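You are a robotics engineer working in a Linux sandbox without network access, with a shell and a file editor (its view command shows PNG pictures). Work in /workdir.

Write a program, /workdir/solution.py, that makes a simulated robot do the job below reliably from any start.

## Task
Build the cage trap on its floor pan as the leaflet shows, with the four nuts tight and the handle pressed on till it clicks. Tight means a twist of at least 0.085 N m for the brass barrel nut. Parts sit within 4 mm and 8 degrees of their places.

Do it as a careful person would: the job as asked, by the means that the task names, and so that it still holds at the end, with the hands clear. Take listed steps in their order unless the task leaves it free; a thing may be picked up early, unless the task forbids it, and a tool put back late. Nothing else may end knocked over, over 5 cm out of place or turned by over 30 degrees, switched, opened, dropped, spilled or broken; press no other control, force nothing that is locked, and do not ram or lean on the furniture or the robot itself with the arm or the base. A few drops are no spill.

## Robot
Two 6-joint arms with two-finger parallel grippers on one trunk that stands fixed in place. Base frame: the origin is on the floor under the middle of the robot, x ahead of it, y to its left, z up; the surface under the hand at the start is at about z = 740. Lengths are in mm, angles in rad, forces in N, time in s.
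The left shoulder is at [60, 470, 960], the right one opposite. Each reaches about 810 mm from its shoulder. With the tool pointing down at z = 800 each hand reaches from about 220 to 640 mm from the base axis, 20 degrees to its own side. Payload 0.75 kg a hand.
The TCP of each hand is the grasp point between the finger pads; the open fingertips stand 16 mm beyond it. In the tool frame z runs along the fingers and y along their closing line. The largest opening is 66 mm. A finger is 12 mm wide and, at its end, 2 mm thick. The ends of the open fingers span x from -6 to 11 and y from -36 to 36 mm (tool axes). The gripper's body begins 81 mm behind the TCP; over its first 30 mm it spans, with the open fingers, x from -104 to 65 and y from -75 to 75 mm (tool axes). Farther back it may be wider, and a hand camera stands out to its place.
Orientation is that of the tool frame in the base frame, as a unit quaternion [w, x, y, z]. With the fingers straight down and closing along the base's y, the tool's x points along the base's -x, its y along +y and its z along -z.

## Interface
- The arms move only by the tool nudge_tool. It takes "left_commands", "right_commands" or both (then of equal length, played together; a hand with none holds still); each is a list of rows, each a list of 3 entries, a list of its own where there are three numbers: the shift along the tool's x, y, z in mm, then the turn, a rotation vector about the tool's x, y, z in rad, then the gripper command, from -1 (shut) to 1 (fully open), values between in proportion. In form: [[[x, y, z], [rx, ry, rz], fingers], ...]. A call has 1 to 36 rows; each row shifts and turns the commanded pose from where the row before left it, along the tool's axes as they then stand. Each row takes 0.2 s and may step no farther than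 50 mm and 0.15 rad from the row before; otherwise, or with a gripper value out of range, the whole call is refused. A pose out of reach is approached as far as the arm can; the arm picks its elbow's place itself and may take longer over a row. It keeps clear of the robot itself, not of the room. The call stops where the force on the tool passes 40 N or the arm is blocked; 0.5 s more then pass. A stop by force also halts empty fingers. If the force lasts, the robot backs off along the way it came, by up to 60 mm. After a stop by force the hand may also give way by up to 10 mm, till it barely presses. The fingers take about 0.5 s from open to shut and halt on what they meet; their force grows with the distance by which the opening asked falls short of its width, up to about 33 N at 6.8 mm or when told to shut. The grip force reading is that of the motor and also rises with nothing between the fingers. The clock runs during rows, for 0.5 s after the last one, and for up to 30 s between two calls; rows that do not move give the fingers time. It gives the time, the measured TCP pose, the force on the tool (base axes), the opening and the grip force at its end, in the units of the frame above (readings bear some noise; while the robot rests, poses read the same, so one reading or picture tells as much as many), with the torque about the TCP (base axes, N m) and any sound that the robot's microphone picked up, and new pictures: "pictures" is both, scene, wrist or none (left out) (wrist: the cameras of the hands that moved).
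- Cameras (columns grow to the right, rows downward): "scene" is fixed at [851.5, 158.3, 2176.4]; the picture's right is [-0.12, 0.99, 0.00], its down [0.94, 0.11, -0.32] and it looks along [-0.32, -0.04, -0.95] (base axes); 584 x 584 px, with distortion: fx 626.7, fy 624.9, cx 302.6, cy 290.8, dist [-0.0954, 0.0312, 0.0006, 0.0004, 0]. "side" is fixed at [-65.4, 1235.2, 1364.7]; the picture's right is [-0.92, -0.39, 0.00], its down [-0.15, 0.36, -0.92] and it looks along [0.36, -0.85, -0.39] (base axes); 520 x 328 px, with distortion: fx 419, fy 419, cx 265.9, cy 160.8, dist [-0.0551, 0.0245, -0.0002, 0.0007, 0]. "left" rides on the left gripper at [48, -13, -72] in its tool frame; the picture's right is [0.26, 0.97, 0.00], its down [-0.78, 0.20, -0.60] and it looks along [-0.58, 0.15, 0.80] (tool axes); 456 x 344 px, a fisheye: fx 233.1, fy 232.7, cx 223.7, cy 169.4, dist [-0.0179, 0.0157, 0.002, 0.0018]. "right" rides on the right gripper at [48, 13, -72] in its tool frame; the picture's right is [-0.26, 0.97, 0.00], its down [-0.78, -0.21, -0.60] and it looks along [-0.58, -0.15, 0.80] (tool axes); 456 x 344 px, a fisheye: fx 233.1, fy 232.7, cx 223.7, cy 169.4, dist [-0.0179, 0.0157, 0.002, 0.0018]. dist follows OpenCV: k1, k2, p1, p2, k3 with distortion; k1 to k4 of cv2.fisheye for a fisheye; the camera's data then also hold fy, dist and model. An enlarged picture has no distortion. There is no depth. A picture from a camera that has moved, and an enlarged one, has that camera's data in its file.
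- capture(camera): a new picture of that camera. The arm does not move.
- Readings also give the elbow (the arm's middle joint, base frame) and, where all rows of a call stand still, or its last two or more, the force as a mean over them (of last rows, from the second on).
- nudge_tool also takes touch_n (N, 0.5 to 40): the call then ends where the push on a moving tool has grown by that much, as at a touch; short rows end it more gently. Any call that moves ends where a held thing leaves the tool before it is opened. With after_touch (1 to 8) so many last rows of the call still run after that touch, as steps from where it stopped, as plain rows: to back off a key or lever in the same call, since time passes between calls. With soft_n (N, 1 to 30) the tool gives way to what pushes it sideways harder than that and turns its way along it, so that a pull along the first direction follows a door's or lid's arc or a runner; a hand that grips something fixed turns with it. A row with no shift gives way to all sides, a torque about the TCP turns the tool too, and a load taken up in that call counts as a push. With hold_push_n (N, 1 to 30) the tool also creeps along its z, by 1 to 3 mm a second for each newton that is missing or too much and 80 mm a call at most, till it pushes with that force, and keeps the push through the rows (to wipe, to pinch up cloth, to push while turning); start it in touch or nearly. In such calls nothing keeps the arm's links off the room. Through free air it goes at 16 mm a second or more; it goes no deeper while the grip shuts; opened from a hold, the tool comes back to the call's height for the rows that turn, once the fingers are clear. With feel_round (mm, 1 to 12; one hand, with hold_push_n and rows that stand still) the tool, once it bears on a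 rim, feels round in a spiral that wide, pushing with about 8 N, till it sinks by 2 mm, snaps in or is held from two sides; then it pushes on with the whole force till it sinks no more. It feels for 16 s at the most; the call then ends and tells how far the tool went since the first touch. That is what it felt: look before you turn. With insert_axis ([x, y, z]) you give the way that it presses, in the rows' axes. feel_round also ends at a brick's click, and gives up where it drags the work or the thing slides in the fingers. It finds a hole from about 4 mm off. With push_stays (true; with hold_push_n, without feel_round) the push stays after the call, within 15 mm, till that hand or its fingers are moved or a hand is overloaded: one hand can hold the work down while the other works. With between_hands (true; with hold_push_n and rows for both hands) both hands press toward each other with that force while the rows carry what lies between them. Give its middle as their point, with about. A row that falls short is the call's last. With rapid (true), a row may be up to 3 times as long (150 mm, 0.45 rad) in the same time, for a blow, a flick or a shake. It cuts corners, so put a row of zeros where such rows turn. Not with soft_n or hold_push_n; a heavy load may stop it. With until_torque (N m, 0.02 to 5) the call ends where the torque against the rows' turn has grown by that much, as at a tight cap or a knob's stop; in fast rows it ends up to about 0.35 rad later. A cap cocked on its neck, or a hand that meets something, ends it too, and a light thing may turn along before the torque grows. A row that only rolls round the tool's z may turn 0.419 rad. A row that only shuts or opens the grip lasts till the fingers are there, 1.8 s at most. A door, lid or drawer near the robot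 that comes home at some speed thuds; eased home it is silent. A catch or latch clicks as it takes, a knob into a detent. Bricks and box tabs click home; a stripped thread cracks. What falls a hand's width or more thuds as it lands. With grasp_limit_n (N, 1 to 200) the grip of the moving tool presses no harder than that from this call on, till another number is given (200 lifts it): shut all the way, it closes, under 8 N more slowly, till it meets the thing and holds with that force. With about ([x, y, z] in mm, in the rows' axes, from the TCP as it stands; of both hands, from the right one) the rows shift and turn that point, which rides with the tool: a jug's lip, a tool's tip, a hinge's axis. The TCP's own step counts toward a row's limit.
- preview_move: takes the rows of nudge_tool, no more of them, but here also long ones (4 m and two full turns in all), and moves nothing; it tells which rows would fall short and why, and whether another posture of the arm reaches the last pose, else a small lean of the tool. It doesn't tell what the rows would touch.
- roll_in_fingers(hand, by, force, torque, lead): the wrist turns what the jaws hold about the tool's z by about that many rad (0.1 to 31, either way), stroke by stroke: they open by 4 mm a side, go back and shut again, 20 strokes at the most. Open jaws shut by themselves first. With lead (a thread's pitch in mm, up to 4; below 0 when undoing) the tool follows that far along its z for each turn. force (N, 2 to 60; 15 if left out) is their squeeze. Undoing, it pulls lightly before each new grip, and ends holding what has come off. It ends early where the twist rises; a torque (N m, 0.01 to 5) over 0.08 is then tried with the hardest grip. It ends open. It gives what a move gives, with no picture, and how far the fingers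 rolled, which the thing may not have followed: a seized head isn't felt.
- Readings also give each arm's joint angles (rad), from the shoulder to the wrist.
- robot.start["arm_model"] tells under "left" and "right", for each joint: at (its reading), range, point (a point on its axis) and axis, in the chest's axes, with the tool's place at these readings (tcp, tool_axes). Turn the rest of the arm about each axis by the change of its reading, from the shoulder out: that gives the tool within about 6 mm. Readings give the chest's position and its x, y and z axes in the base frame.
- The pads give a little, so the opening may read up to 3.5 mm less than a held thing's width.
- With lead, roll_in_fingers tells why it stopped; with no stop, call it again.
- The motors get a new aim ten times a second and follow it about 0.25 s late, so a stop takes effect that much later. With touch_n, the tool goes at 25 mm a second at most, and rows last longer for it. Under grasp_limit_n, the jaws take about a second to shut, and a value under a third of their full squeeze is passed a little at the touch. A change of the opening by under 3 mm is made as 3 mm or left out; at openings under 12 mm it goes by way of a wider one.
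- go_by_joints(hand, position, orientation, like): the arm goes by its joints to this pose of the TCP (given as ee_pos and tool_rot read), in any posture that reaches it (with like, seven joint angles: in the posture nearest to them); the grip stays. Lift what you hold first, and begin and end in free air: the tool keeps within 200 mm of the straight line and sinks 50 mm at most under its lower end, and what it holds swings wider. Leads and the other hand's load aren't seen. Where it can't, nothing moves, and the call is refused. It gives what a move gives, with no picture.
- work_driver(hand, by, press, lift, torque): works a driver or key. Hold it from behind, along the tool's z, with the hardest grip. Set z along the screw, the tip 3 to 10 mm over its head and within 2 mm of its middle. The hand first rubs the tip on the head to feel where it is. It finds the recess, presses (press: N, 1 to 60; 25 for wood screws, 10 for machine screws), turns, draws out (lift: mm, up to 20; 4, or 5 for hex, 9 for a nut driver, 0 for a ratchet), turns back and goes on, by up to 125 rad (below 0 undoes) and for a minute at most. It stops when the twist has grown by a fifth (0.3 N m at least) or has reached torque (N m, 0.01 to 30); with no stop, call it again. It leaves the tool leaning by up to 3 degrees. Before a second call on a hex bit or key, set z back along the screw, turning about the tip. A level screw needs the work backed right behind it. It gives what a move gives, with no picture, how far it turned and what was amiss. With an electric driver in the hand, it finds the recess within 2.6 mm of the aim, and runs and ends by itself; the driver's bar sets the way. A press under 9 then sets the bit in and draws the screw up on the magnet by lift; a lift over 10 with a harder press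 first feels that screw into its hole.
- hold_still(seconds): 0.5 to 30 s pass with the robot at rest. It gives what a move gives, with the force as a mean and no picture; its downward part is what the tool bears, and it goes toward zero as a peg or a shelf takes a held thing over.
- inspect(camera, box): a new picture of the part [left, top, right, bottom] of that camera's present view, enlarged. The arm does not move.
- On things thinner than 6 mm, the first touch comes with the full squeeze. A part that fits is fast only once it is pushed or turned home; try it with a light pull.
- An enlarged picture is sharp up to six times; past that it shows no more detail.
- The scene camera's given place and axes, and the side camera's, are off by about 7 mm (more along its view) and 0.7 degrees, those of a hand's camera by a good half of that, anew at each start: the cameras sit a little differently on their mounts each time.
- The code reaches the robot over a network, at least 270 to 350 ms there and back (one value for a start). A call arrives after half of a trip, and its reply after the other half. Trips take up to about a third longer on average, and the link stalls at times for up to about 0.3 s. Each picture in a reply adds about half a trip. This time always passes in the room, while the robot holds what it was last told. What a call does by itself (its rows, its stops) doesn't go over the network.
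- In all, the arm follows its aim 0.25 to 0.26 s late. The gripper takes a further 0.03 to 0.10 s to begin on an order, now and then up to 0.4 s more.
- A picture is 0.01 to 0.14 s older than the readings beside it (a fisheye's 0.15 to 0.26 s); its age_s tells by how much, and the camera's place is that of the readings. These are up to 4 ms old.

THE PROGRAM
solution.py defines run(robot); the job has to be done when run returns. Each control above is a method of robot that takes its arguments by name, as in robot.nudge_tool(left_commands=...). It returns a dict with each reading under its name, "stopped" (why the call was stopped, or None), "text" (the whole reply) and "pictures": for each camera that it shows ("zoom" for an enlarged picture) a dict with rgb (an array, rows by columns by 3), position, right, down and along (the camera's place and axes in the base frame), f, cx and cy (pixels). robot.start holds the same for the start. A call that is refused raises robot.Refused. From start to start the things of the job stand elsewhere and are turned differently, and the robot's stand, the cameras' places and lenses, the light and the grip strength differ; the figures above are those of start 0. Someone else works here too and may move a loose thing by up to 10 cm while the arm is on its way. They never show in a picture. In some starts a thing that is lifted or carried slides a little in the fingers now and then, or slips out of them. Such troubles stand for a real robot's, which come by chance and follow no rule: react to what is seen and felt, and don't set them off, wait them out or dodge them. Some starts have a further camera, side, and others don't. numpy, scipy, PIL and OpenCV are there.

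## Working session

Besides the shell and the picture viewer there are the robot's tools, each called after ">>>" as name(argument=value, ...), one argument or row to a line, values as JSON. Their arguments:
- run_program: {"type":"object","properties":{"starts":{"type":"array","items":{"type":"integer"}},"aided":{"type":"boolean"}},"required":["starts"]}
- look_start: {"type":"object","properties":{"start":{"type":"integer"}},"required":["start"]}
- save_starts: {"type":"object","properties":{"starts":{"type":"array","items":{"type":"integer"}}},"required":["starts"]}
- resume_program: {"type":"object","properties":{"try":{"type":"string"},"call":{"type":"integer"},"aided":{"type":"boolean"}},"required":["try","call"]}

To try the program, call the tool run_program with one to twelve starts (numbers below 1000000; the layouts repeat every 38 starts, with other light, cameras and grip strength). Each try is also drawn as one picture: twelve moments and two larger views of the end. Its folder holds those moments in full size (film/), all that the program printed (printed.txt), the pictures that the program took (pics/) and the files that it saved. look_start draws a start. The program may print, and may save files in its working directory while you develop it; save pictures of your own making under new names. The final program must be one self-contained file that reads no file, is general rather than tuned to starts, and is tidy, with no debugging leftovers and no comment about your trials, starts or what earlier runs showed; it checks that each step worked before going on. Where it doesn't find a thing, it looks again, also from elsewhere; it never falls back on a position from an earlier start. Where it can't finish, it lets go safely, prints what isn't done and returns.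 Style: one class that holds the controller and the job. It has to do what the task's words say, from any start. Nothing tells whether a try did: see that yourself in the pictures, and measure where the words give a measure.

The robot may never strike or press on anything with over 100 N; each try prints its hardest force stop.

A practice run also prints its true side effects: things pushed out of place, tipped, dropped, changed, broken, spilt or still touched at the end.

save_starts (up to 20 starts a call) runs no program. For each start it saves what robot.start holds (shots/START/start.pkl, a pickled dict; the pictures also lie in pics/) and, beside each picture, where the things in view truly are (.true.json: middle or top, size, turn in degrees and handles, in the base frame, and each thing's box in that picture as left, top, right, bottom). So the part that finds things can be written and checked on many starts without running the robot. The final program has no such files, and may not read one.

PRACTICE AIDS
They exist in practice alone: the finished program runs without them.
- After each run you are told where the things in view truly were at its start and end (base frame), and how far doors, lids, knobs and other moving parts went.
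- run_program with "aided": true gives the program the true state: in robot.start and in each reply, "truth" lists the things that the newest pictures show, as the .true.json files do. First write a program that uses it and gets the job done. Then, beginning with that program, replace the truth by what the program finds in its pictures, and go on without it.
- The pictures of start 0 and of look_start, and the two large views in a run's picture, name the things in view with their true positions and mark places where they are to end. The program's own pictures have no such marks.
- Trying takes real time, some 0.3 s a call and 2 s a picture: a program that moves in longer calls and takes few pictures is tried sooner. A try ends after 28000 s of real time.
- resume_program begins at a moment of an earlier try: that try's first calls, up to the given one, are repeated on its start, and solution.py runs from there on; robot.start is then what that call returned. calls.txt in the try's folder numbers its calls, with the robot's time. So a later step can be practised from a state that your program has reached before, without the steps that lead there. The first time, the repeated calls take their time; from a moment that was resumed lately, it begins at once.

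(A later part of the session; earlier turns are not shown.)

```bash
cd /workdir && cat src/c_motion.py
```

```text
class TrapBuilder:
    """The controller and the job. A step that fails raises RuntimeError and is then tried again."""

    def __init__(self, robot):
        self.robot = robot
        self.random = np.random.default_rng(0)
        self.jig = Record(shape=jig(), pose=np.eye(4))
        self.parts, self.seats = [], []
        for form, homes, seats in leaflet():
            self.parts += [varied(home or site(0, 0, 0), shape=form, pose=home and home.pose, home=home) for home in homes]
            self.seats += [varied(seat, shape=form, part=None, done=False, moves=0, failures=0) for seat in seats]
        self.scenery = []
        self.whim = 0.0  # how much chance has a say in the choice of a grasp
        self.finger, self.limbs = finger_skin(), [(link, skin([limb], 30)) for link, limb in LIMBS[1:]]
        self.cameras = {name: self.new_camera(name) for name in robot.start["pictures"]}
        self.arms = [self.cameras["left"], self.cameras["right"]]
        self.fixed = [camera for camera in self.cameras.values() if not camera.moves]
        self.note(robot.start)

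    def new_camera(self, name):
        """A camera as the robot reports it. An arm and the camera on its hand share one record."""
        start = self.robot.start
        picture = start["pictures"][name]
        camera = Record(name=name, moves=name in ("left", "right"), lens=picture, joints=None, sightings=[],
                        nominal_base=self.picture_pose(picture), nominal_mount=np.eye(4), error=np.zeros(18),
                        doubt=np.r_[[15] * 3, [0.02] * 3, [1e-6] * 12], balance=np.ones(3))
        if camera.moves:
            camera.side = 1 if name == "left" else -1
            tool = self.shoulder(camera) @ chain(self.joint_reading(camera, start))[-1]
            camera.nominal_mount, camera.nominal_base = inv(tool) @ camera.nominal_base, self.shoulder(camera)
            camera.doubt = np.r_[[10] * 3, [0.007] * 3, 0.015, 0.012, 0.015, 0.05, 0.04, 0.05, [4] * 3, [0.006] * 3]
            camera.command, camera.bias, camera.jaws = None, np.zeros(6), WIDE
            camera.palm, camera.held, camera.grip, camera.width = skin(PALM + LENS[camera.side], 18), None, None, None
        camera.base, camera.mount, camera.zero = camera.nominal_base, camera.nominal_mount, np.zeros(6)
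        camera.covariance = np.diag(camera.doubt ** 2)
        return camera

    # ------------------------------------------------------------ readings

    @staticmethod
    def picture_pose(picture):
        pose = shift(picture["position"])
        pose[:3, :3] = Rotation.from_matrix([picture[key] for key in ("right", "down", "along")]).as_matrix().T
        return pose

    def joint_reading(self, arm, reply):
        """An arm's joint angles, fused with its tool's pose since both are rounded."""
        tool = shift(reply[arm.name + "_ee_pos"])
        tool[:3, :3] = Rotation.from_quat(np.roll(reply[arm.name + "_tool_rot"], -1)).as_matrix()
        joints = np.delete(reply[arm.name + "_joint angles"], 2) * [-arm.side, 1, 1, -arm.side, 1, -arm.side]
        frames = self.shoulder(arm) @ chain(joints)
        pivots, axes = hinges(frames)
        slopes = np.c_[np.cross(axes, pivots[-1] - pivots) / 100, axes]
        miss = between(frames[-1], tool) / [100, 100, 100, 1, 1, 1]
        return joints + np.linalg.solve(slopes @ slopes.T + np.eye(6), slopes @ miss)

    def note(self, reply):
        self.reply = reply
        for arm in self.arms:
            arm.joints, arm.opening = self.joint_reading(arm, reply), reply[arm.name + "_opening"]
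            if arm.held:
                arm.held.pose = self.tool(arm) @ arm.grip

    @staticmethod
    def shoulder(arm):
        """The shoulder in the robot's base frame."""
        return shift([60, 470 * arm.side, 960])

    def other(self, arm):
        return self.arms[arm is self.arms[0]]

    @staticmethod
    def frames(arm, joints=None):
        return arm.base @ chain((arm.joints if joints is None else joints) + arm.zero)

    def tool(self, arm, joints=None):
        return self.frames(arm, joints)[..., -1, :, :]

    @staticmethod
    def solve(arm, tools, lean=LEAN):
        """The joint readings that put the tool at these poses, leaning it if they are too far."""
        return unchain(leaned(inv(arm.base) @ tools, lean)) - arm.zero

    @staticmethod
    def leeway(joints):
        """How far each posture is from the joints' limits and from the hand meeting its own forearm."""
        fold = 2.2 - 0.47 * np.clip(1.5 * np.cos(joints[..., 5] - np.pi) - 0.2, 0, 1) - joints[..., 4]
        return np.minimum(np.minimum(joints - JOINT_LOW, JOINT_HIGH - joints).min(-1), fold)

    # ------------------------------------------------------------ collisions

    def arm_solids(self, arm, joints=None, opening=None, lens=True):
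        frames = self.frames(arm, joints)
        hand = PALM + LENS[arm.side] * lens + finger_solids(arm.opening if opening is None else opening)
        return placed(frames[-1], hand) + [placed(frames[link], [limb])[0] for link, limb in LIMBS]

    def kit_solids(self, *without):
        bodies = [body for body in [self.jig] + self.parts
                  if body.pose is not None and not any(body is each for each in without)]
        return [each for body in bodies for each in placed(body.pose, body.shape.solids)]

    def obstacles(self, arm, *without):
        return self.kit_solids(arm.held, *without) + self.scenery + self.arm_solids(self.other(arm))

    def hand_points(self, arm, opening):
        """Points on the hand, and the gap that each has to keep: least at the fingertips."""
        points = np.concatenate([(self.finger + [0, opening / 2, 0]) * [1, side, 1] for side in SIDES] + [arm.palm])
        return points, 0.8 + 0.055 * (16 - points[:, Z])

    def clearance(self, arm, postures, solids, opening, load=None, limit=12.0):
        """The room that the arm, and a load given as points in the tool frame, has in each posture."""
        frames = self.frames(arm, np.atleast_2d(postures))
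        groups = [(5, *self.hand_points(arm, opening))] + [(link, points, 15) for link, points in self.limbs]
        groups += [] if load is None else [(5, load, 1)]
        points = np.concatenate([apply(frames[:, link], local) for link, local, _ in groups], 1)
        gaps = np.concatenate([np.broadcast_to(gap, len(local)) for _, local, gap in groups])
        return (distance(solids, points.reshape(-1, 3), limit + 15).reshape(len(frames), -1) - gaps).min(1)

    def sweep(self, arm, start, end, step):
        """Postures on the straight way in joint space, about a step (mm at the hand) apart."""
        count = int(2 + abs(end - start) @ [600, 500, 400, 150, 250, 120] / step)
        return np.linspace(start, end, count)

    def route(self, arm, goal, margin=14.0, attempts=60):
        """Postures that lead round all obstacles to the goal, or None."""
        solids, opening = self.obstacles(arm), max(arm.opening, arm.jaws)
        load = apply(arm.grip, arm.held.shape.skin) if arm.held else None
        ends = np.array([arm.joints, goal])
        end_tools = self.tool(arm, ends)
        end_room = self.clearance(arm, ends, solids, opening, load, margin) - 1

        def is_free(start, end):
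            for step in (90, 16):
                postures = self.sweep(arm, start, end, step)
                away = norm(self.tool(arm, postures)[:, None, :3, 3] - end_tools[:, :3, 3], axis=2)
                needed = np.minimum((end_room + 0.12 * away).min(1), margin)
                if (self.leeway(postures).min() < min(self.leeway(ends).min(), 0) - 0.02
                        or (self.clearance(arm, postures, solids, opening, load, margin + 1) < needed).any()):
                    return False
            return True

        if is_free(*ends):
            return [goal]
        branches = [[ends[0]], [ends[1]]]
        for attempt in range(attempts):
            side, scale = attempt % 2, attempt // 2
            offset = self.random.normal(0, 5 * scale, 3) + [-12 * (scale % 5), 0, 45 + 40 * (scale % 5)]
            via = self.solve(arm, shift(offset) @ end_tools[side]) + self.random.normal(0, 0.01 * scale, 6)
            via = np.clip(via, JOINT_LOW + 0.05, JOINT_HIGH - [0.05, 0.05, 0.05, 0.05, 0.4 * (scale % 2), 0.05])
            if is_free(ends[side], via):
                branches[side].append(via)
                for partner in branches[1 - side]:
                    if is_free(via, partner):
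                        return ([partner, via] if side else [via, partner]) + [goal]
        return None

    # ------------------------------------------------------------ motion

    def synchronise(self, arm, joints):
        """Gives the arm an absolute command, from which rows can be reckoned."""
        pose = self.shoulder(arm) @ chain(joints)[-1]
        orientation = np.roll(Rotation.from_matrix(pose[:3, :3]).as_quat(), 1)
        self.note(self.robot.go_by_joints(hand=arm.name, position=pose[:3, 3].tolist(), orientation=orientation.tolist(),
                                          like=list(self.reply[arm.name + "_joint angles"])))
        arm.command = joints

    @staticmethod
    def burden(arm, postures):
        return gravity_torque(postures, arm.held.shape.mass if arm.held else 0)

    def send(self, arm, commands, jaws=None, **options):
        """Plays one row for each joint command, with the jaws' opening for each row or for all."""
        tools = chain(np.vstack([arm.command, commands]))[:, -1]
        steps = between(np.eye(4), inv(tools[:-1]) @ tools[1:]).round(7)
        jaws = np.broadcast_to(arm.jaws if jaws is None else jaws, len(steps))
        rows = [[step[:3].tolist(), step[3:].tolist(), float(2 * gap / WIDE - 1)] for step, gap in zip(steps, jaws)]
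        if (norm(steps.reshape(-1, 2, 3), axis=2) > [49, 0.148]).any():
            options["rapid"] = True
        for first in range(0, len(rows), 36):
            self.note(self.robot.nudge_tool(**{arm.name + "_commands": rows[first:first + 36]}, **options))
            last = min(first + 36, len(rows)) - 1
            arm.command, arm.jaws = commands[last], jaws[last]
            if self.reply["stopped"]:
                reason = self.reply["stopped"]
                self.synchronise(arm, arm.joints - SAG * self.burden(arm, arm.joints))
                raise RuntimeError(f"the {arm.name} arm was stopped: {reason}")

    def follow(self, arm, postures, jaws=None, touching=False, waits=(0, 0), **options):
        """Moves through the postures, one a row, with so many still rows before and after.

        The commands make up for sag, for friction and for the last free move's miss.
        """
        torque = self.burden(arm, postures)
        heading = np.clip(np.diff(postures, axis=0, prepend=[arm.joints]) / LEAST_STEP, -1, 1)
        biases = arm.bias * 0.85 ** np.arange(len(postures))[:, None]
        commands = postures - SAG * torque + heading * (STICTION + STICTION_GAIN * abs(torque)) - biases
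        self.send(arm, np.array([arm.command] * waits[0] + list(commands) + [commands[-1]] * waits[1]), jaws, **options)
        arm.bias = biases[-1] + (not touching) * abs(heading[-1]) * np.clip(arm.joints - postures[-1], -0.008, 0.008)

    def paced(self, arm, postures, mm, rad):
        """A dense path resampled to rows of at most this shift and turn, easing in and out."""
        tools = self.tool(arm, postures)
        steps = between(tools[:-1], tools[1:])
        rows = np.max([norm(steps[:, :3], axis=1) / mm, norm(steps[:, 3:], axis=1) / rad,
                       abs(np.diff(postures, axis=0)).max(1) / (2 * rad)], 0)
        clock = np.r_[0, np.cumsum(rows + 1e-6)]
        count = np.arange(np.ceil(clock[-1] + 1.2) if clock[-1] > 0.3 else 1)
        ticks = np.cumsum(np.minimum(np.minimum(0.6 + count, 0.4 + 0.4 * count[::-1]), 1))
        return np.stack([np.interp(ticks / ticks[-1] * clock[-1], clock, column) for column in postures.T], 1)

    def travel(self, arm, goal, jaws=None, margin=14.0):
        """Moves through free air to a posture and comes to rest; the other arm makes way if need be."""
        stops = self.route(arm, goal, margin)
        if stops is None and not self.other(arm).held and (way := self.route(self.other(arm), self.lookout(self.other(arm)))):
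            self.traverse(self.other(arm), way)
            stops = self.route(arm, goal, margin)
        if stops is None:
            raise RuntimeError(f"the {arm.name} arm has no free way")
        self.traverse(arm, stops, jaws)

    def traverse(self, arm, stops, jaws=None):
        way = np.concatenate([self.sweep(arm, a, b, 10) for a, b in itertools.pairwise([arm.joints] + stops)])
        rows = self.paced(arm, way, *((32, 0.16) if arm.held else (45, 0.25)))
        self.follow(arm, rows, jaws, waits=(0, 1))

    def lookout(self, arm):
        """The posture beside the board from which an idle arm's camera overlooks it."""
        return self.solve(arm, shift([-160, 530 * arm.side, 260]) @ turn(Z, -1.5 * arm.side) @ turn(Y, np.pi))

    def park(self, arm):
        if abs(arm.joints - self.lookout(arm)).max() > 0.1:
            self.travel(arm, self.lookout(arm), None if arm.held else WIDE)

    def line(self, arm, goal):
        """The postures on the tool's straight way to a pose."""
        start = self.tool(arm)
        postures = self.solve(arm, motion(np.linspace(0, 1, 20)[:, None] * between(start, goal), start[:3, 3]) @ start)
        if self.leeway(postures).min() < -0.07 or abs(np.diff(postures, axis=0)).max() > 0.5:
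            raise RuntimeError(f"the {arm.name} arm does not reach")
        return postures

    def glide(self, arm, goal, pace=15.0, **options):
        """Moves the tool straight to a pose, by this many mm a row."""
        self.follow(arm, self.paced(arm, self.line(arm, goal), pace, 0.1), **options)

    def settle(self, arm, goal, tolerance, points=PINCH[None]):
        """Corrects the tool's pose a few times, till these of its points are within a tolerance (x, y, z)."""
        for _ in range(4):
            if norm((apply(self.tool(arm), points) - apply(goal, points)) / tolerance, axis=1).max() < 1:
                break
            self.follow(arm, self.solve(arm, goal)[None])

    def shut(self, arm, width, squeeze):
        """Shuts the fingers and checks that they have met something of this width."""
        self.send(arm, arm.command[None], 0, grasp_limit_n=squeeze)
        if not max(width - 5, 0.9) < arm.opening < width + 3:
            met = arm.opening
            self.loosen(arm, max(width, met) + 10)
            self.back_off(arm)
            raise RuntimeError(f"the {arm.name} hand shut to {met} mm instead of {width} mm")

    def loosen(self, arm, opening):
        """Stops pushing, then opens the fingers."""
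        relaxed = arm.joints - SAG * self.burden(arm, arm.joints)
        arm.held = None
        self.send(arm, np.array([relaxed, relaxed]), [arm.jaws, opening])

    def back_off(self, arm):
        self.glide(arm, self.tool(arm) @ rise(-BACK), waits=(0, 1))
```

```bash
cd /workdir && cat src/d_vision.py src/e_calib.py src/f_find.py
```

```text
    # ------------------------------------------------------------ pictures

    def camera_pose(self, camera, joints=None):
        return (self.tool(camera, joints) if camera.moves else camera.base) @ camera.mount

    @staticmethod
    def raw_pixels(camera, local):
        """Where points of a camera's frame lie in its whole picture."""
        lens = camera.lens
        angle = np.arctan2(norm(local[..., :2], axis=-1, keepdims=True), local[..., 2:])
        radius = angle if lens.get("model") == "fisheye" else np.tan(np.minimum(angle, 1.0))
        k1, k2 = lens.get("dist", (0, 0))[:2]
        radius = radius * (1 + k1 * radius ** 2 + k2 * radius ** 4)
        return unit(local[..., :2]) * radius * lens["f"] + [lens["cx"], lens["cy"]]

    def look(self, camera, points, margin=12.0):
        """An enlarged picture of these points and a margin (mm) round them, or None if they are out of view."""
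        pose = self.camera_pose(camera)
        local = apply(inv(pose), points)
        size = np.array(camera.lens["rgb"].shape[1::-1])
        pixels, border = self.raw_pixels(camera, local), margin * camera.lens["f"] / norm(local, axis=1).mean()
        low, high = np.clip([pixels.min(0) - border, pixels.max(0) + border], 0, size)
        if (high - low).min() < 1.2 * border:
            return None
        side = np.clip((high - low).max(), size.max() / 6, 250 if camera.moves else size.min())
        corner = np.clip((low + high - side) / 2, 0, size - side)
        picture = self.robot.inspect(camera=camera.name, box=[int(v) for v in (*corner, *(corner + side))])
        return self.new_view(camera, picture["pictures"]["zoom"])

    def pictures(self, cameras, points, margin=12.0):
        return [view for view in (self.look(camera, points, margin) for camera in cameras) if view]

    def new_view(self, camera, picture):
        """A picture with its camera's pose and with the arms as they stood in it."""
        if camera.moves:
            camera.joints = unchain(inv(self.shoulder(camera)) @ self.picture_pose(picture) @ inv(camera.nominal_mount))
        arms = [each for arm in self.arms for each in self.arm_solids(arm, lens=arm is not camera)]
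        return Record(camera=camera, joints=camera.joints, pose=self.camera_pose(camera), arms=arms, maps={},
                      image=picture["rgb"].astype(np.float32), focal=picture["f"],
                      centre=np.array([picture["cx"], picture["cy"]]) - 0.5, size=np.array(picture["rgb"].shape[1::-1]))

    @staticmethod
    def project(view, points, pose=np.eye(4)):
        local = apply(inv(view.pose) @ pose, points)
        return local[..., :2] / np.maximum(local[..., 2:], 1) * view.focal + view.centre

    def outline(self, view, form, pose, solids):
        """The edge points of a shape that a view should show, with their pixels and normals."""
        eye = view.pose[:3, 3]
        points, tangents = apply(pose, form.edges[:, :3]), form.edges[:, 3:6] @ pose[:3, :3].T
        points = points + form.edges[:, 6:] * unit(np.cross(tangents, eye - points))
        pixels = self.project(view, points)
        normals = unit(self.project(view, points + 0.1 * tangents) - pixels)[:, ::-1] * [-1, 1]
        slants = np.round(np.arctan2(normals[:, 1], normals[:, 0]) * 8 / np.pi).astype(int) % 8
        keep = np.flatnonzero(((pixels > 5) & (pixels < view.size - 6)).all(1))
        keep = self.random.permutation(keep)[:3000]
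        keep = keep[~hidden(solids + view.arms + placed(pose, form.solids), points[keep], eye)]
        cells = (pixels[keep] // 4) @ [8, 8000] + slants[keep]
        keep = keep[np.sort(np.unique(cells, return_index=True)[1])]
        return Record(view=view, points=points[keep], pixels=pixels[keep], normals=normals[keep], slants=slants[keep])

    @staticmethod
    def edge_map(view, blur):
        """For eight directions, how much more edge there is near each pixel than around it."""
        if not view.maps:
            image = cv2.GaussianBlur(view.image, (0, 0), 0.9)
            across, down = cv2.Sobel(image, -1, 1, 0) / 4, cv2.Sobel(image, -1, 0, 1) / 4
            xx, xy, yy = (across * across).sum(2), (across * down).sum(2), (down * down).sum(2)
            strength = np.clip((np.sqrt(xx + yy) - 5) / 25, 0, 1)
            view.maps[0] = [np.float32(strength * ((c * c * xx + 2 * c * s * xy + s * s * yy) / (xx + yy + 1e-3)) ** 4)
                            for c, s in ((np.cos(a), np.sin(a)) for a in np.arange(8, dtype=np.float32) * np.pi / 8)]
        if blur not in view.maps:
            near = [cv2.GaussianBlur(layer, (0, 0), blur) for layer in view.maps[0]]
            window = (8 * blur + 9,) * 2
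            view.maps[blur] = np.array([layer - cv2.blur(layer, window) for layer in near]) * np.hypot(1, blur / 1.5)
            view.maps[blur][:, [0, -1]] = view.maps[blur][:, :, [0, -1]] = 0
        return view.maps[blur]

    def rate(self, outlines, motions, blur, count=160):
        """How well the outlines lie on edges after each motion."""
        total = np.zeros(len(motions))
        for line in outlines:
            pixels = self.project(line.view, line.points[:count], motions)
            pixels = np.clip(pixels + 0.5, 0, line.view.size - 1).astype(int)
            values = self.edge_map(line.view, blur)[line.slants[:count], pixels[..., 1], pixels[..., 0]]
            total += values.sum(1) * max(1, len(line.points) / count)
        return total / max(sum(len(line.points) for line in outlines), 20)

    @staticmethod
    def slopes(line, pivot):
        """How many pixels each edge point moves along its normal for each component of a step."""
        local = apply(inv(line.view.pose), line.points)
        ahead = -(line.normals * local[:, :2]).sum(1) / local[:, Z]
        slope = (np.c_[line.normals, ahead] * line.view.focal / local[:, 2:]) @ line.view.pose[:3, :3].T
        return np.c_[slope, np.cross(line.points - pivot, slope)]

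    @staticmethod
    def crossings(line, reach):
        """The offsets (pixels) and strengths of the edges along each point's normal."""
        steps = np.arange(-reach - 2, reach + 3)
        tangents = line.normals[:, None, ::-1] * [1, -1]
        track = line.pixels[:, None] + steps[:, None] * line.normals[:, None]
        strips = np.array([cv2.remap(line.view.image, np.float32(track + side * tangents), None, cv2.INTER_LINEAR,
                                     borderMode=cv2.BORDER_REPLICATE) for side in (-2, 0, 2)])
        change = norm(strips.mean(0)[:, 2:] - strips.mean(0)[:, :-2], axis=2)
        before, peak, after = change[:, :-2], change[:, 1:-1], change[:, 2:]
        askew = norm(strips[2] - strips[0], axis=2)[:, 2:-2]
        is_peak = (peak > before) & (peak >= after)
        offsets = steps[2:-2] + is_peak * 0.5 * (before - after) / np.minimum(before - 2 * peak + after, -1e-6)
        return offsets, is_peak * np.clip((peak - 0.7 * askew - 4) / 20, 0, 1)

    def hunt(self, outlines, pivot, prior):
        """The step within a prior that lays the outlines on edges best, by a narrowing random search."""
        root = np.linalg.cholesky(prior)
        slopes = np.concatenate([self.slopes(line, pivot) for line in outlines]) @ root
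        _, widths, axes = np.linalg.svd(slopes / np.sqrt(len(slopes)), full_matrices=False)
        best, reach = np.zeros((1, 6)), np.full(6, 1.2)
        for blur in [size for size in (8, 4, 2) if size < widths[0] / 2] + [2, 1, 1]:
            count = int(np.clip(60 * np.prod(np.maximum(reach * widths / blur, 1)), 600, 12000))
            tries = np.r_[best, best[np.arange(count) % len(best)] + self.random.normal(size=(count, 6)) * reach]
            scores = np.concatenate([self.rate(outlines, motion(batch @ axes @ root.T, pivot), blur)
                                     for batch in np.array_split(tries, 1 + count // 1500)])
            best = tries[np.argsort(0.002 * (tries ** 2).sum(1) - scores)[:6 * blur]]
            reach = np.minimum(0.9 * blur / (widths + 1e-9), 0.6)
        return best[0] @ axes @ root.T

    def align(self, views, form, pose, prior, solids, pivot=None, search=True):
        """Fits a shape's pose to the edges in the views; the prior is that of a step about the pivot."""
        pivot = apply(pose, form.middle) if pivot is None else pivot
        fit = Record(pose=pose, step=np.zeros(6), match=0.0, count=0, information=np.zeros((6, 6)), covariance=prior)
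        for blur in [None] * search + [2.0, 1.1, 0.8]:
            outlines = [self.outline(view, form, fit.pose, solids) for view in views]
            outlines = [line for line in outlines if len(line.points) > 8]
            if not outlines:
                break
            if blur is None:
                fit.step = self.hunt(outlines, pivot, prior)
            else:
                self.refine(fit, outlines, pivot + fit.step[:3], prior, blur)
            fit.pose = motion(fit.step, pivot) @ pose
        return fit

    def refine(self, fit, outlines, pivot, prior, blur):
        """Improves a fit by least squares over the edges near its outlines, weighted by how near they are."""
        slopes = np.concatenate([self.slopes(line, pivot) for line in outlines])
        offsets, strengths = np.concatenate([self.crossings(line, int(3 * blur + 1)) for line in outlines], 1)
        offsets += (slopes @ fit.step)[:, None]
        trust = min(1.0, 60 / len(slopes))  # neighbouring points share their errors
        for _ in range(8):
            weights = strengths * np.exp(-0.5 * ((offsets - (slopes @ fit.step)[:, None]) / blur) ** 2)
            weights /= weights.sum(1, keepdims=True) + 0.15
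            fit.information = trust * slopes.T @ (slopes * weights.sum(1, keepdims=True)) / blur ** 2
            fit.covariance = inv(fit.information + inv(prior))
            fit.step = fit.covariance @ (trust * slopes.T @ (weights * offsets).sum(1) / blur ** 2)
        fit.match, fit.count = weights.sum() / len(slopes), len(slopes)

    # ------------------------------------------------------------ calibration

    def sensitivity(self, camera, joints):
        """How a camera's pose changes with the errors of its base, its joints' zeros and its mount."""
        pose = self.camera_pose(camera, joints)
        pivots, axes = hinges(self.frames(camera, joints)) if camera.moves else np.zeros((2, 6, 3))
        pivots, axes = np.r_[[camera.base[:3, 3]] * 3, pivots], np.r_[np.eye(3), axes]
        turns = np.c_[np.cross(axes, pose[:3, 3] - pivots), axes]
        return np.c_[np.eye(6, 3), turns.T, np.kron(np.eye(2), pose[:3, :3])]

    def camera_doubt(self, camera, joints):
        slopes = self.sensitivity(camera, joints)
        return slopes @ camera.covariance @ slopes.T + JITTER

    def register(self, views):
        """Fits the jig in views from one standpoint, and recalibrates their camera if it is found."""
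        camera, pose = views[0].camera, views[0].pose
        prior = 2 * self.camera_doubt(camera, views[0].joints)
        fit = self.align(views, self.jig.shape, np.eye(4), prior, self.kit_solids(self.jig), pose[:3, 3])
        if fit.match < 0.4 or fit.count < 150:
            return False
        weight = np.linalg.solve(np.eye(6) + fit.information @ JITTER, fit.information)
        measured = np.linalg.solve(fit.information + inv(spread(50, 0.3)), inv(fit.covariance) @ fit.step)
        camera.sightings.append((views[0].joints, inv(motion(measured, pose[:3, 3])) @ pose, weight))
        self.recalibrate(camera)
        for view in views:
            view.pose = self.camera_pose(camera, view.joints)
        return True

    def recalibrate(self, camera):
        """Finds the errors that explain all of a camera's sightings best, discounting stray ones."""
        for round_ in range(6):
            information, pull = np.diag(camera.doubt ** -2), -camera.error / camera.doubt ** 2
            for joints, pose, weight in camera.sightings:
                miss, slopes = between(self.camera_pose(camera, joints), pose), self.sensitivity(camera, joints)
                if round_ > 1:
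                    weight = weight / (1 + miss @ weight @ miss / 30)
                information += slopes.T @ weight @ slopes
                pull += slopes.T @ weight @ miss
            camera.covariance = inv(information)
            camera.error = camera.error + camera.covariance @ pull
            camera.base = motion(camera.error[:6], camera.nominal_base[:3, 3]) @ camera.nominal_base
            camera.zero, camera.mount = camera.error[6:12], camera.nominal_mount @ motion(camera.error[12:])

    def find_jig(self):
        """Swings the arms aside, searches the table for the jig and moves the origin of all poses to it."""
        for arm in self.arms:
            self.synchronise(arm, np.array([0.8 * arm.side, -0.25, 1.85, 0, 1.5, 0]))
        middle = shift([550, 0, 740 - TABLE])
        steps = grid(np.arange(-200, 201, 10), np.arange(-300, 301, 10), [0], [0], [0], np.arange(-0.4, 0.41, 0.04))
        for camera in self.fixed * 2:
            view = self.look(camera, apply(middle, self.jig.shape.corners), 200)
            lines = [self.outline(view, self.jig.shape, middle, [])]
            motions = motion(steps, middle[:3, 3])
            scores = np.concatenate([self.rate(lines, batch, 2, 300) for batch in np.array_split(motions, 60)])
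            guess = motions[scores.argmax()] @ middle
            fit = self.align([view], self.jig.shape, guess, spread([10, 10, 20], 0.02), [])
            if fit.match > 0.45:
                break
        else:
            raise RuntimeError("the jig is not to be seen")
        eye = camera.base[:3, 3]
        yaw = np.arctan2(fit.pose[Y, X], fit.pose[X, X])
        to_kit = shift(apply(inv(fit.pose), eye)) @ turn(Z, -yaw) @ shift(-eye)
        self.scenery = ROOM + placed(to_kit, STAND)
        for camera in self.cameras.values():
            camera.base = camera.nominal_base = to_kit @ camera.nominal_base

    def vantages(self, arm, target, ranges, elevations, count=1500):
        """Random postures from which the hand's camera has a point ahead of the fingers."""
        draw = self.random.uniform
        sights = (shift(target) @ turn(Z, draw(-np.pi, np.pi, count)) @ turn(Y, np.pi / 2 + draw(*elevations, count))
                  @ rise(-draw(*ranges, count)) @ turn(Z, draw(-np.pi, np.pi, count)))
        postures = self.solve(arm, sights @ turn(X, -0.38) @ inv(arm.mount))
        return postures[self.leeway(postures) > 0.1]

    def calibrate(self, arm):
        """Looks at the pan from postures that tell most about the arm's errors, till these are known."""
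        pan = grid((-85, 85), (-145, 145), (0, 100))
        for _ in range(20):
            if len(arm.sightings) == 9:
                return
            postures = self.vantages(arm, [0, 0, 30], (250, 380), (0.6, 1.5))[:80]
            doubts = np.array([self.camera_doubt(arm, joints) for joints in postures])
            worth = np.linalg.slogdet(doubts + 4 * JITTER)[1] - 0.6 * abs(postures - arm.joints).max(1)
            margin = 50.0 if len(arm.sightings) < 3 else 25.0
            for joints in postures[np.argsort(-worth)]:
                room = self.clearance(arm, joints, self.obstacles(arm), WIDE, limit=margin + 1)[0]
                if room > margin and self.route(arm, joints, margin):
                    self.travel(arm, joints, margin=margin)
                    self.register([self.look(arm, pan)])
                    break
        raise RuntimeError(f"the {arm.name} arm could not be calibrated")


    # ------------------------------------------------------------ finding parts

    def observe(self, part, cameras, prior, pivot=None):
        """Updates a part's pose from new pictures; False if they don't show it near where it should be."""
        views, solids, best = self.pictures(cameras, apply(part.pose, part.shape.corners)), self.kit_solids(part), None
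        for scale in (1, 10, 60):
            fit = self.align(views, part.shape, part.pose, scale * prior, solids, pivot)
            if not best or fit.match * min(fit.count / max(best.count, 1), 1) > best.match + 0.06:
                best = fit
            if best.match > 0.66:
                break
        if best.match > SURE_MATCH and best.count > 30:
            part.pose = best.pose
        return part.pose is best.pose

    def colours(self, view, points):
        """A view's colours at these points; black outside it."""
        pixels = np.float32(self.project(view, points)).reshape(-1, points.shape[-2], 2)
        return cv2.remap(view.image, pixels, None, cv2.INTER_LINEAR).reshape(points.shape)

    def has_colour(self, view, points, colour):
        red, green, blue = np.moveaxis(self.colours(view, points) * view.camera.balance, -1, 0)
        low, high = np.transpose(colour)
        measures = np.stack([(red + 3) / (green + 3), (green + 3) / (blue + 3), green], -1)
        return ((measures > low) & (measures < high)).all(-1)

    def spots(self, views, form):
        """The places on the board and round it where the views agree on a part's colour."""
        xs, ys = np.arange(-240, 190, 2), np.arange(-490, 490, 2)
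        points = grid(xs, ys, [0]).reshape(len(xs), len(ys), 3)
        points[..., Z] = ground(points) + min(form.middle[Z], 13)
        for view in views:
            board = self.colours(view, points)[points[..., Z] > 0]
            if board.any(1).sum() > 3000:
                view.camera.balance = BOARD_COLOUR / np.median(board[board.any(1)], axis=0)
        masks = np.array([self.has_colour(view, points, form.colour) for view in views])
        cells = masks.any(0)
        known = grown(self.kit_solids(), 1.5)
        seen = np.array([self.colours(view, points).any(2)[cells]
                         & ~hidden(known + view.arms, points[cells], view.pose[:3, 3]) for view in views])
        cover, spots = np.zeros(cells.shape), []
        cover[cells] = (masks[:, cells] & seen).sum(0) / (seen.sum(0) + 0.5)
        cover = cv2.GaussianBlur(cover, (0, 0), 2)
        while cover.max() > 0.25 and len(spots) < 8:
            spots.append(points[np.unravel_index(cover.argmax(), cover.shape)])
            cover[norm(points - spots[-1], axis=2) < 12 + 0.5 * np.ptp(form.paint, axis=0).max()] = 0
        return spots

    def coloured_share(self, views, form, poses):
        """How much of a part has its colour in the views, for each pose."""
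        shares = [self.has_colour(view, apply(poses, form.paint[::2]), form.colour).mean(-1) for view in views]
        return np.sort(shares, axis=0)[-2:].mean(0)

    def recognise(self, views, form, spot):
        """The best fit of a part that rests somehow near a spot."""
        reach, solids, guesses = 9 + 0.35 * np.ptp(form.paint, axis=0).max(), self.kit_solids(), []
        offsets = grid(*[np.linspace(-reach, reach, 27)] * 2, [0])
        for rest in form.rests:
            pose = shift(spot - apply(rest, form.paint.mean(0))) @ rest
            points = apply(pose, form.skin)
            points = points[np.argsort(points[:, Z])[:len(points) // 2:1 + len(points) // 60]] + offsets[:, None]
            motions = shift(offsets) @ rise((ground(points) - points[..., Z]).max(1))
            motions = motions[np.argsort(-self.coloured_share(views, form, motions @ pose))[:120]]
            scores = self.rate([self.outline(view, form, pose, []) for view in views], motions, 2, 80)
            guesses.append((scores.max(), motions[scores.argmax()] @ pose))
        fits = [self.align(views, form, pose, self.resting_prior(pose), solids)
                for _, pose in sorted(guesses, key=lambda guess: -guess[0])[:2 + len(guesses) // 25]]
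        for fit in fits:
            fit.match *= min(1, self.coloured_share(views, form, fit.pose) / 0.5, fit.count / 40)
        return max(fits, key=lambda fit: fit.match * fit.count ** 0.3 * (1.06 if is_upright(fit.pose) else 1))

    @staticmethod
    def resting_prior(pose):
        return spread([2, 2, 0.15], [0.003, 0.003, 0.06]) if is_upright(pose) else spread(2, 0.09)

    def survey(self, cameras):
        """Looks over the board for the parts whose places are not known, and closely where one may be."""
        tiles, views = [grid((-250, 190), (y - 170, y + 170), (0, 30)) for y in (-320, 0, 320)], []
        for camera in cameras:
            own = [view for view in (self.look(camera, tile) for tile in tiles) if view]
            views += own if own and self.register(own) else []
        for form in {part.shape.name: part.shape for part in self.parts if part.pose is None}.values():
            for spot in self.spots(views, form):
                missing = [part for part in self.parts if part.shape is form and part.pose is None]
                close = self.pictures(cameras, spot[None], 12 + np.ptp(form.corners, axis=0).max()) if missing else []
                if close and (fit := self.recognise(close, form, spot)).match > FOUND_MATCH:
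                    missing[0].pose = fit.pose

    def seek(self, form):
        """Searches from ever new standpoints till a spare part of this shape is found."""
        for attempt in range(5):
            if self.spares(form):
                return
            for arm in self.arms:
                if attempt:
                    self.watch(arm, grid((-200, 120), arm.side * np.array([0, 400]), [20]), self.random.normal(size=3),
                               (380, 520), (0.7, 1.4), stay=False)
                else:
                    self.park(arm)
            self.survey(self.fixed[:1 + attempt] + self.arms)
        if not self.spares(form):
            raise RuntimeError(f"no {form.name} is to be seen")

    def spares(self, form=None):
        """The parts, or those of one shape, that have been found and are in no seat yet."""
        return [part for part in self.parts if part.shape is (form or part.shape) and part.pose is not None
                and not any(seat.part is part for seat in self.seats)]

    def watch(self, arm, points, axis, ranges=(220, 400), elevations=(0.15, 0.8), keep_off=(), stay=True):
        """Brings an idle arm's camera to where it sees these points well, if possible along an axis."""
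        other, target = self.other(arm), points.mean(0)
        screens = self.kit_solids(other.held) + self.arm_solids(other)
        solids = self.obstacles(arm) + [each for joints in keep_off for each in self.arm_solids(other, joints)]
        postures = np.r_[[arm.joints], self.vantages(arm, target, ranges, elevations, 3000)[:50]]
        cameras = self.camera_pose(arm, postures)
        sights = target - cameras[:, :3, 3]
        worth = np.array([1 - hidden(screens, points, eye).mean() for eye in cameras[:, :3, 3]])
        worth *= (0.7 + abs(unit(sights) @ unit(axis))) * np.minimum(380 / norm(sights, axis=1), 1)
        worth[0] *= 1.5 * stay * (unit(sights[0]) @ (cameras[0] @ turn(X, 0.38))[:3, Z] > 0.95)
        for joints in postures[np.argsort(0.1 * abs(postures - arm.joints).max(1) - worth)]:
            if self.clearance(arm, joints, solids, WIDE, limit=26)[0] < 25:
                continue
            if (joints == arm.joints).all():
                return
            if stops := self.route(arm, joints, attempts=10):
                self.traverse(arm, stops, WIDE)
                return
        self.park(arm)
```

```bash
cd /workdir && cat src/g_plan.py
```

```text
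    # ------------------------------------------------------------ planning

    def holder(self, part):
        return next((arm for arm in self.arms if arm.held is part), None)

    @staticmethod
    def stations(tools, lift):
        """The tool's poses on its way in to a grip, and up again with the part."""
        return np.stack([tools @ rise(-BACK), tools @ rise(-BACK / 3), tools, rise(lift / 3) @ tools, rise(lift) @ tools])

    @staticmethod
    def lift(place):
        return 0 if place.aloft else place.entry + HOVER

    @staticmethod
    def goals(seat):
        """The places at which a part may be let go so as to end in a seat."""
        return [Record(pose=rise(drop) @ seat.pose @ like, entry=seat.entry - drop, aloft=False, drop=drop,
                       cost=drop / 8, seat=seat) for like in seat.shape.likes for drop in seat.shape.drops]

    def efforts(self, form, places, holds, lean, slack=0.0):
        """How awkward each arm finds each grasp at each place; infinite if it takes more lean or leaves less slack."""
        poses = np.array([hold.pose for hold in holds])
        tools = np.array([place.pose for place in places])[:, None] @ poses
        entries, costs = np.transpose([(place.entry, place.cost) for place in places])[..., None]
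        off_centre = norm((apply(poses, PINCH) - form.middle)[:, :2], axis=1)
        costs = costs + [hold.cost for hold in holds] + off_centre / 100 + tools[..., Z, Z] + 1
        efforts = np.full((2,) + costs.shape, np.inf)
        some = (tools[..., Z, :3] @ skin(PALM, 999).T).min(-1) + tools[..., Z, 3] > TABLE
        for arm, effort in zip(self.arms * int(some.any()), efforts):
            stations = np.stack([tools[some], (rise(entries + 4) @ tools)[some]])
            leeway = self.leeway(self.solve(arm, stations, lean)).min(0)
            strain = 0.15 / np.clip(leeway + 0.05, 0.05, 0.6) + shortfall(inv(arm.base) @ stations).max(0).clip(0) / 4
            effort[some] = np.where(leeway > slack, costs[some] + strain, np.inf)
        return efforts

    def fits(self, arm, form, place, hold, play, solids):
        """Whether the arm has room among solids to take or leave a part at a place, its jaws this much wider."""
        solids = solids + placed(place.pose, form.solids * (not form.hollow))
        postures = self.solve(arm, self.stations(place.pose @ hold.pose, self.lift(place)))
        return self.leeway(postures).min() > -0.01 and all(
            self.clearance(arm, some, solids, hold.width + play, limit=1).min() > 0 for some in (postures[2], postures))

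    def can_pass(self, form, place, *grips):
        """Whether two arms can hold a part at once, and each come and go, without touching."""
        for moving, still in itertools.permutations(grips):
            solids = self.arm_solids(still.arm, self.solve(still.arm, place.pose @ still.hold.pose), still.hold.width)
            if not self.fits(moving.arm, form, place, moving.hold, 20, grown(solids, 4)):
                return False
        return True

    def stopovers(self, part, count=120):
        """Random free places where a part can change its grasp: on the board, or in the air between the arms."""
        draw, form, solids = self.random.uniform, part.shape, self.kit_solids(part)[1:]
        headings = turn(Z, draw(0, 2 * np.pi, count))
        standing = shift(draw((-175, -400, 0), (-20, 210, 0), (count, 3))) @ headings
        middle = (self.arms[0].base + self.arms[1].base)[:3, 3] / 2
        tilts = turn(Y, draw(-2, 2, count) * (np.arange(count) % 2)) @ turn(Z, draw(0, 2 * np.pi, count))
        flying = shift(middle + draw((230, -130, 20), (390, 130, 110), (count, 3))) @ headings @ tilts @ shift(-form.middle)
        return [Record(pose=pose, entry=0, aloft=aloft, drop=0, cost=least / gap, seat=None)
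                for poses, aloft, least in [(flying, True, 40)] + [(standing, False, 14)] * (not form.slotted)
                for pose in poses
                if (gap := distance(solids, apply(pose, form.skin[::1 + len(form.skin) // 400]), 50.0).min()) > least]

    def plan(self, part, goals, detour=3.0):
        """A part's next move toward one of the goals, or None; it goes to a stopover if that saves this much effort."""
        form, holder, solids, room = part.shape, self.holder(part), self.kit_solids(part) + self.scenery, {}
        holds = form.grasps + ([Record(pose=inv(holder.grip), width=holder.width, cost=0)] if holder else [])
        if holder:
            starts = np.full((2, len(holds), 1), np.inf)
            starts[int(holder is self.arms[1]), -1] = 0
        else:
            starts = self.efforts(form, [part], holds, LEAN)[:, 0, :, None] + list(PLAYS.values())
        starts += self.whim * self.random.random((2, len(holds), 1))
        ends = self.efforts(form, goals, holds, form.lean).transpose(0, 2, 1)

        def has_room(a, g, place, play):
            key = (a, play, holds[g].width, *(place.pose @ holds[g].pose).round(2).flat)
            if key not in room:
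                room[key] = self.fits(self.arms[a], form, place, holds[g], play, solids)
            return room[key]

        @functools.cache
        def can_start(a, g, p):
            return holder or all(has_room(a, g, part, play) for play in (min(PLAYS), list(PLAYS)[p]))

        def can_end(a, g, k):
            return has_room(a, g, goals[k], 10)

        def grips(costs, works, count):
            """So many of the easier grips that work, or the easiest one."""
            found = {}
            for a, g, k in ranked(costs + (count > 1) * self.random.exponential(1.5, (2, len(holds), 1))):
                if len(found) < count and (a, g) not in found and works(a, g, k):
                    found[a, g] = Record(arm=self.arms[a], hold=holds[g], cost=costs[a, g, k])
            return list(found.values())

        first = grips(starts, can_start, 1)
        last = first and grips(ends, can_end, 1)
        if not last:
            return None
        direct = next((Record(part=part, arm=self.arms[a], hold=holds[g], place=goals[k], cost=starts[a, g, p] + ends[a, g, k])
                       for a, g, p, k in ranked(starts[..., None] + ends[:, :, None])
                       if can_start(a, g, p) and can_end(a, g, k)), None)
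        cost = first[0].cost + last[0].cost + detour
        if direct and direct.cost < cost:
            return direct
        move = self.plan_stopover(part, grips(starts, can_start, 70), grips(ends, can_end, 70), solids)
        return varied(move, cost=cost) if move else direct

    def plan_stopover(self, part, firsts, seconds, solids):
        """The move to the best place where one of the first grips can change to one of the second, or None."""
        form, places, legs, hands, sides = part.shape, self.stopovers(part), [], [], []
        for grips in (firsts, seconds):
            holds = [grip.hold for grip in grips]
            sides.append(np.array([int(grip.arm is self.arms[1]) for grip in grips]))
            legs.append(self.efforts(form, places, holds, 0, 0.15)[sides[-1], :, np.arange(len(grips))].T
                        + [2 * grip.cost for grip in grips])
            hands.append(apply(np.array([hold.pose for hold in holds]), PINCH - grid([0], [0], (0, 40, 110))))
        gaps = (norm(hands[0][:, None] - hands[1], axis=-1) / (22, 55, 150)).min(-1)
        costs = legs[0][:, :, None] + legs[1][:, None]
        costs[[place.aloft for place in places]] += np.where((gaps > 1) & (sides[0][:, None] != sides[1]), 4 / (1 + gaps), np.inf)

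        @functools.cache
        def has_room(v, leg, k):
            grip = (firsts, seconds)[leg][k]
            return self.fits(grip.arm, form, places[v], grip.hold, 16, solids)

        passes = ((places[v], firsts[g], seconds[h]) for v, g, h in ranked(costs + self.random.exponential(1, costs.shape))[:20000]
                  if has_room(v, 0, g) and has_room(v, 1, h))
        for place, first, second in itertools.islice(passes, 1500):
            if not place.aloft or self.can_pass(form, place, first, second):
                return Record(part=part, arm=first.arm, hold=first.hold, place=place, next_hold=second.hold)
        return None

    def plan_aside(self, part):
        """The next move that brings a part to a handy place: back into its rack, or onto the board before the pan."""
        places = [place for place in self.stopovers(part, 400)
                  if not place.aloft and place.pose[X, 3] < -125 and place.pose[Y, 3] < 50]
        places = sorted(places, key=lambda place: place.cost)[:30]
        return self.plan(part, places + [varied(part.home, seat=None)] if part.home else places, 10)
```

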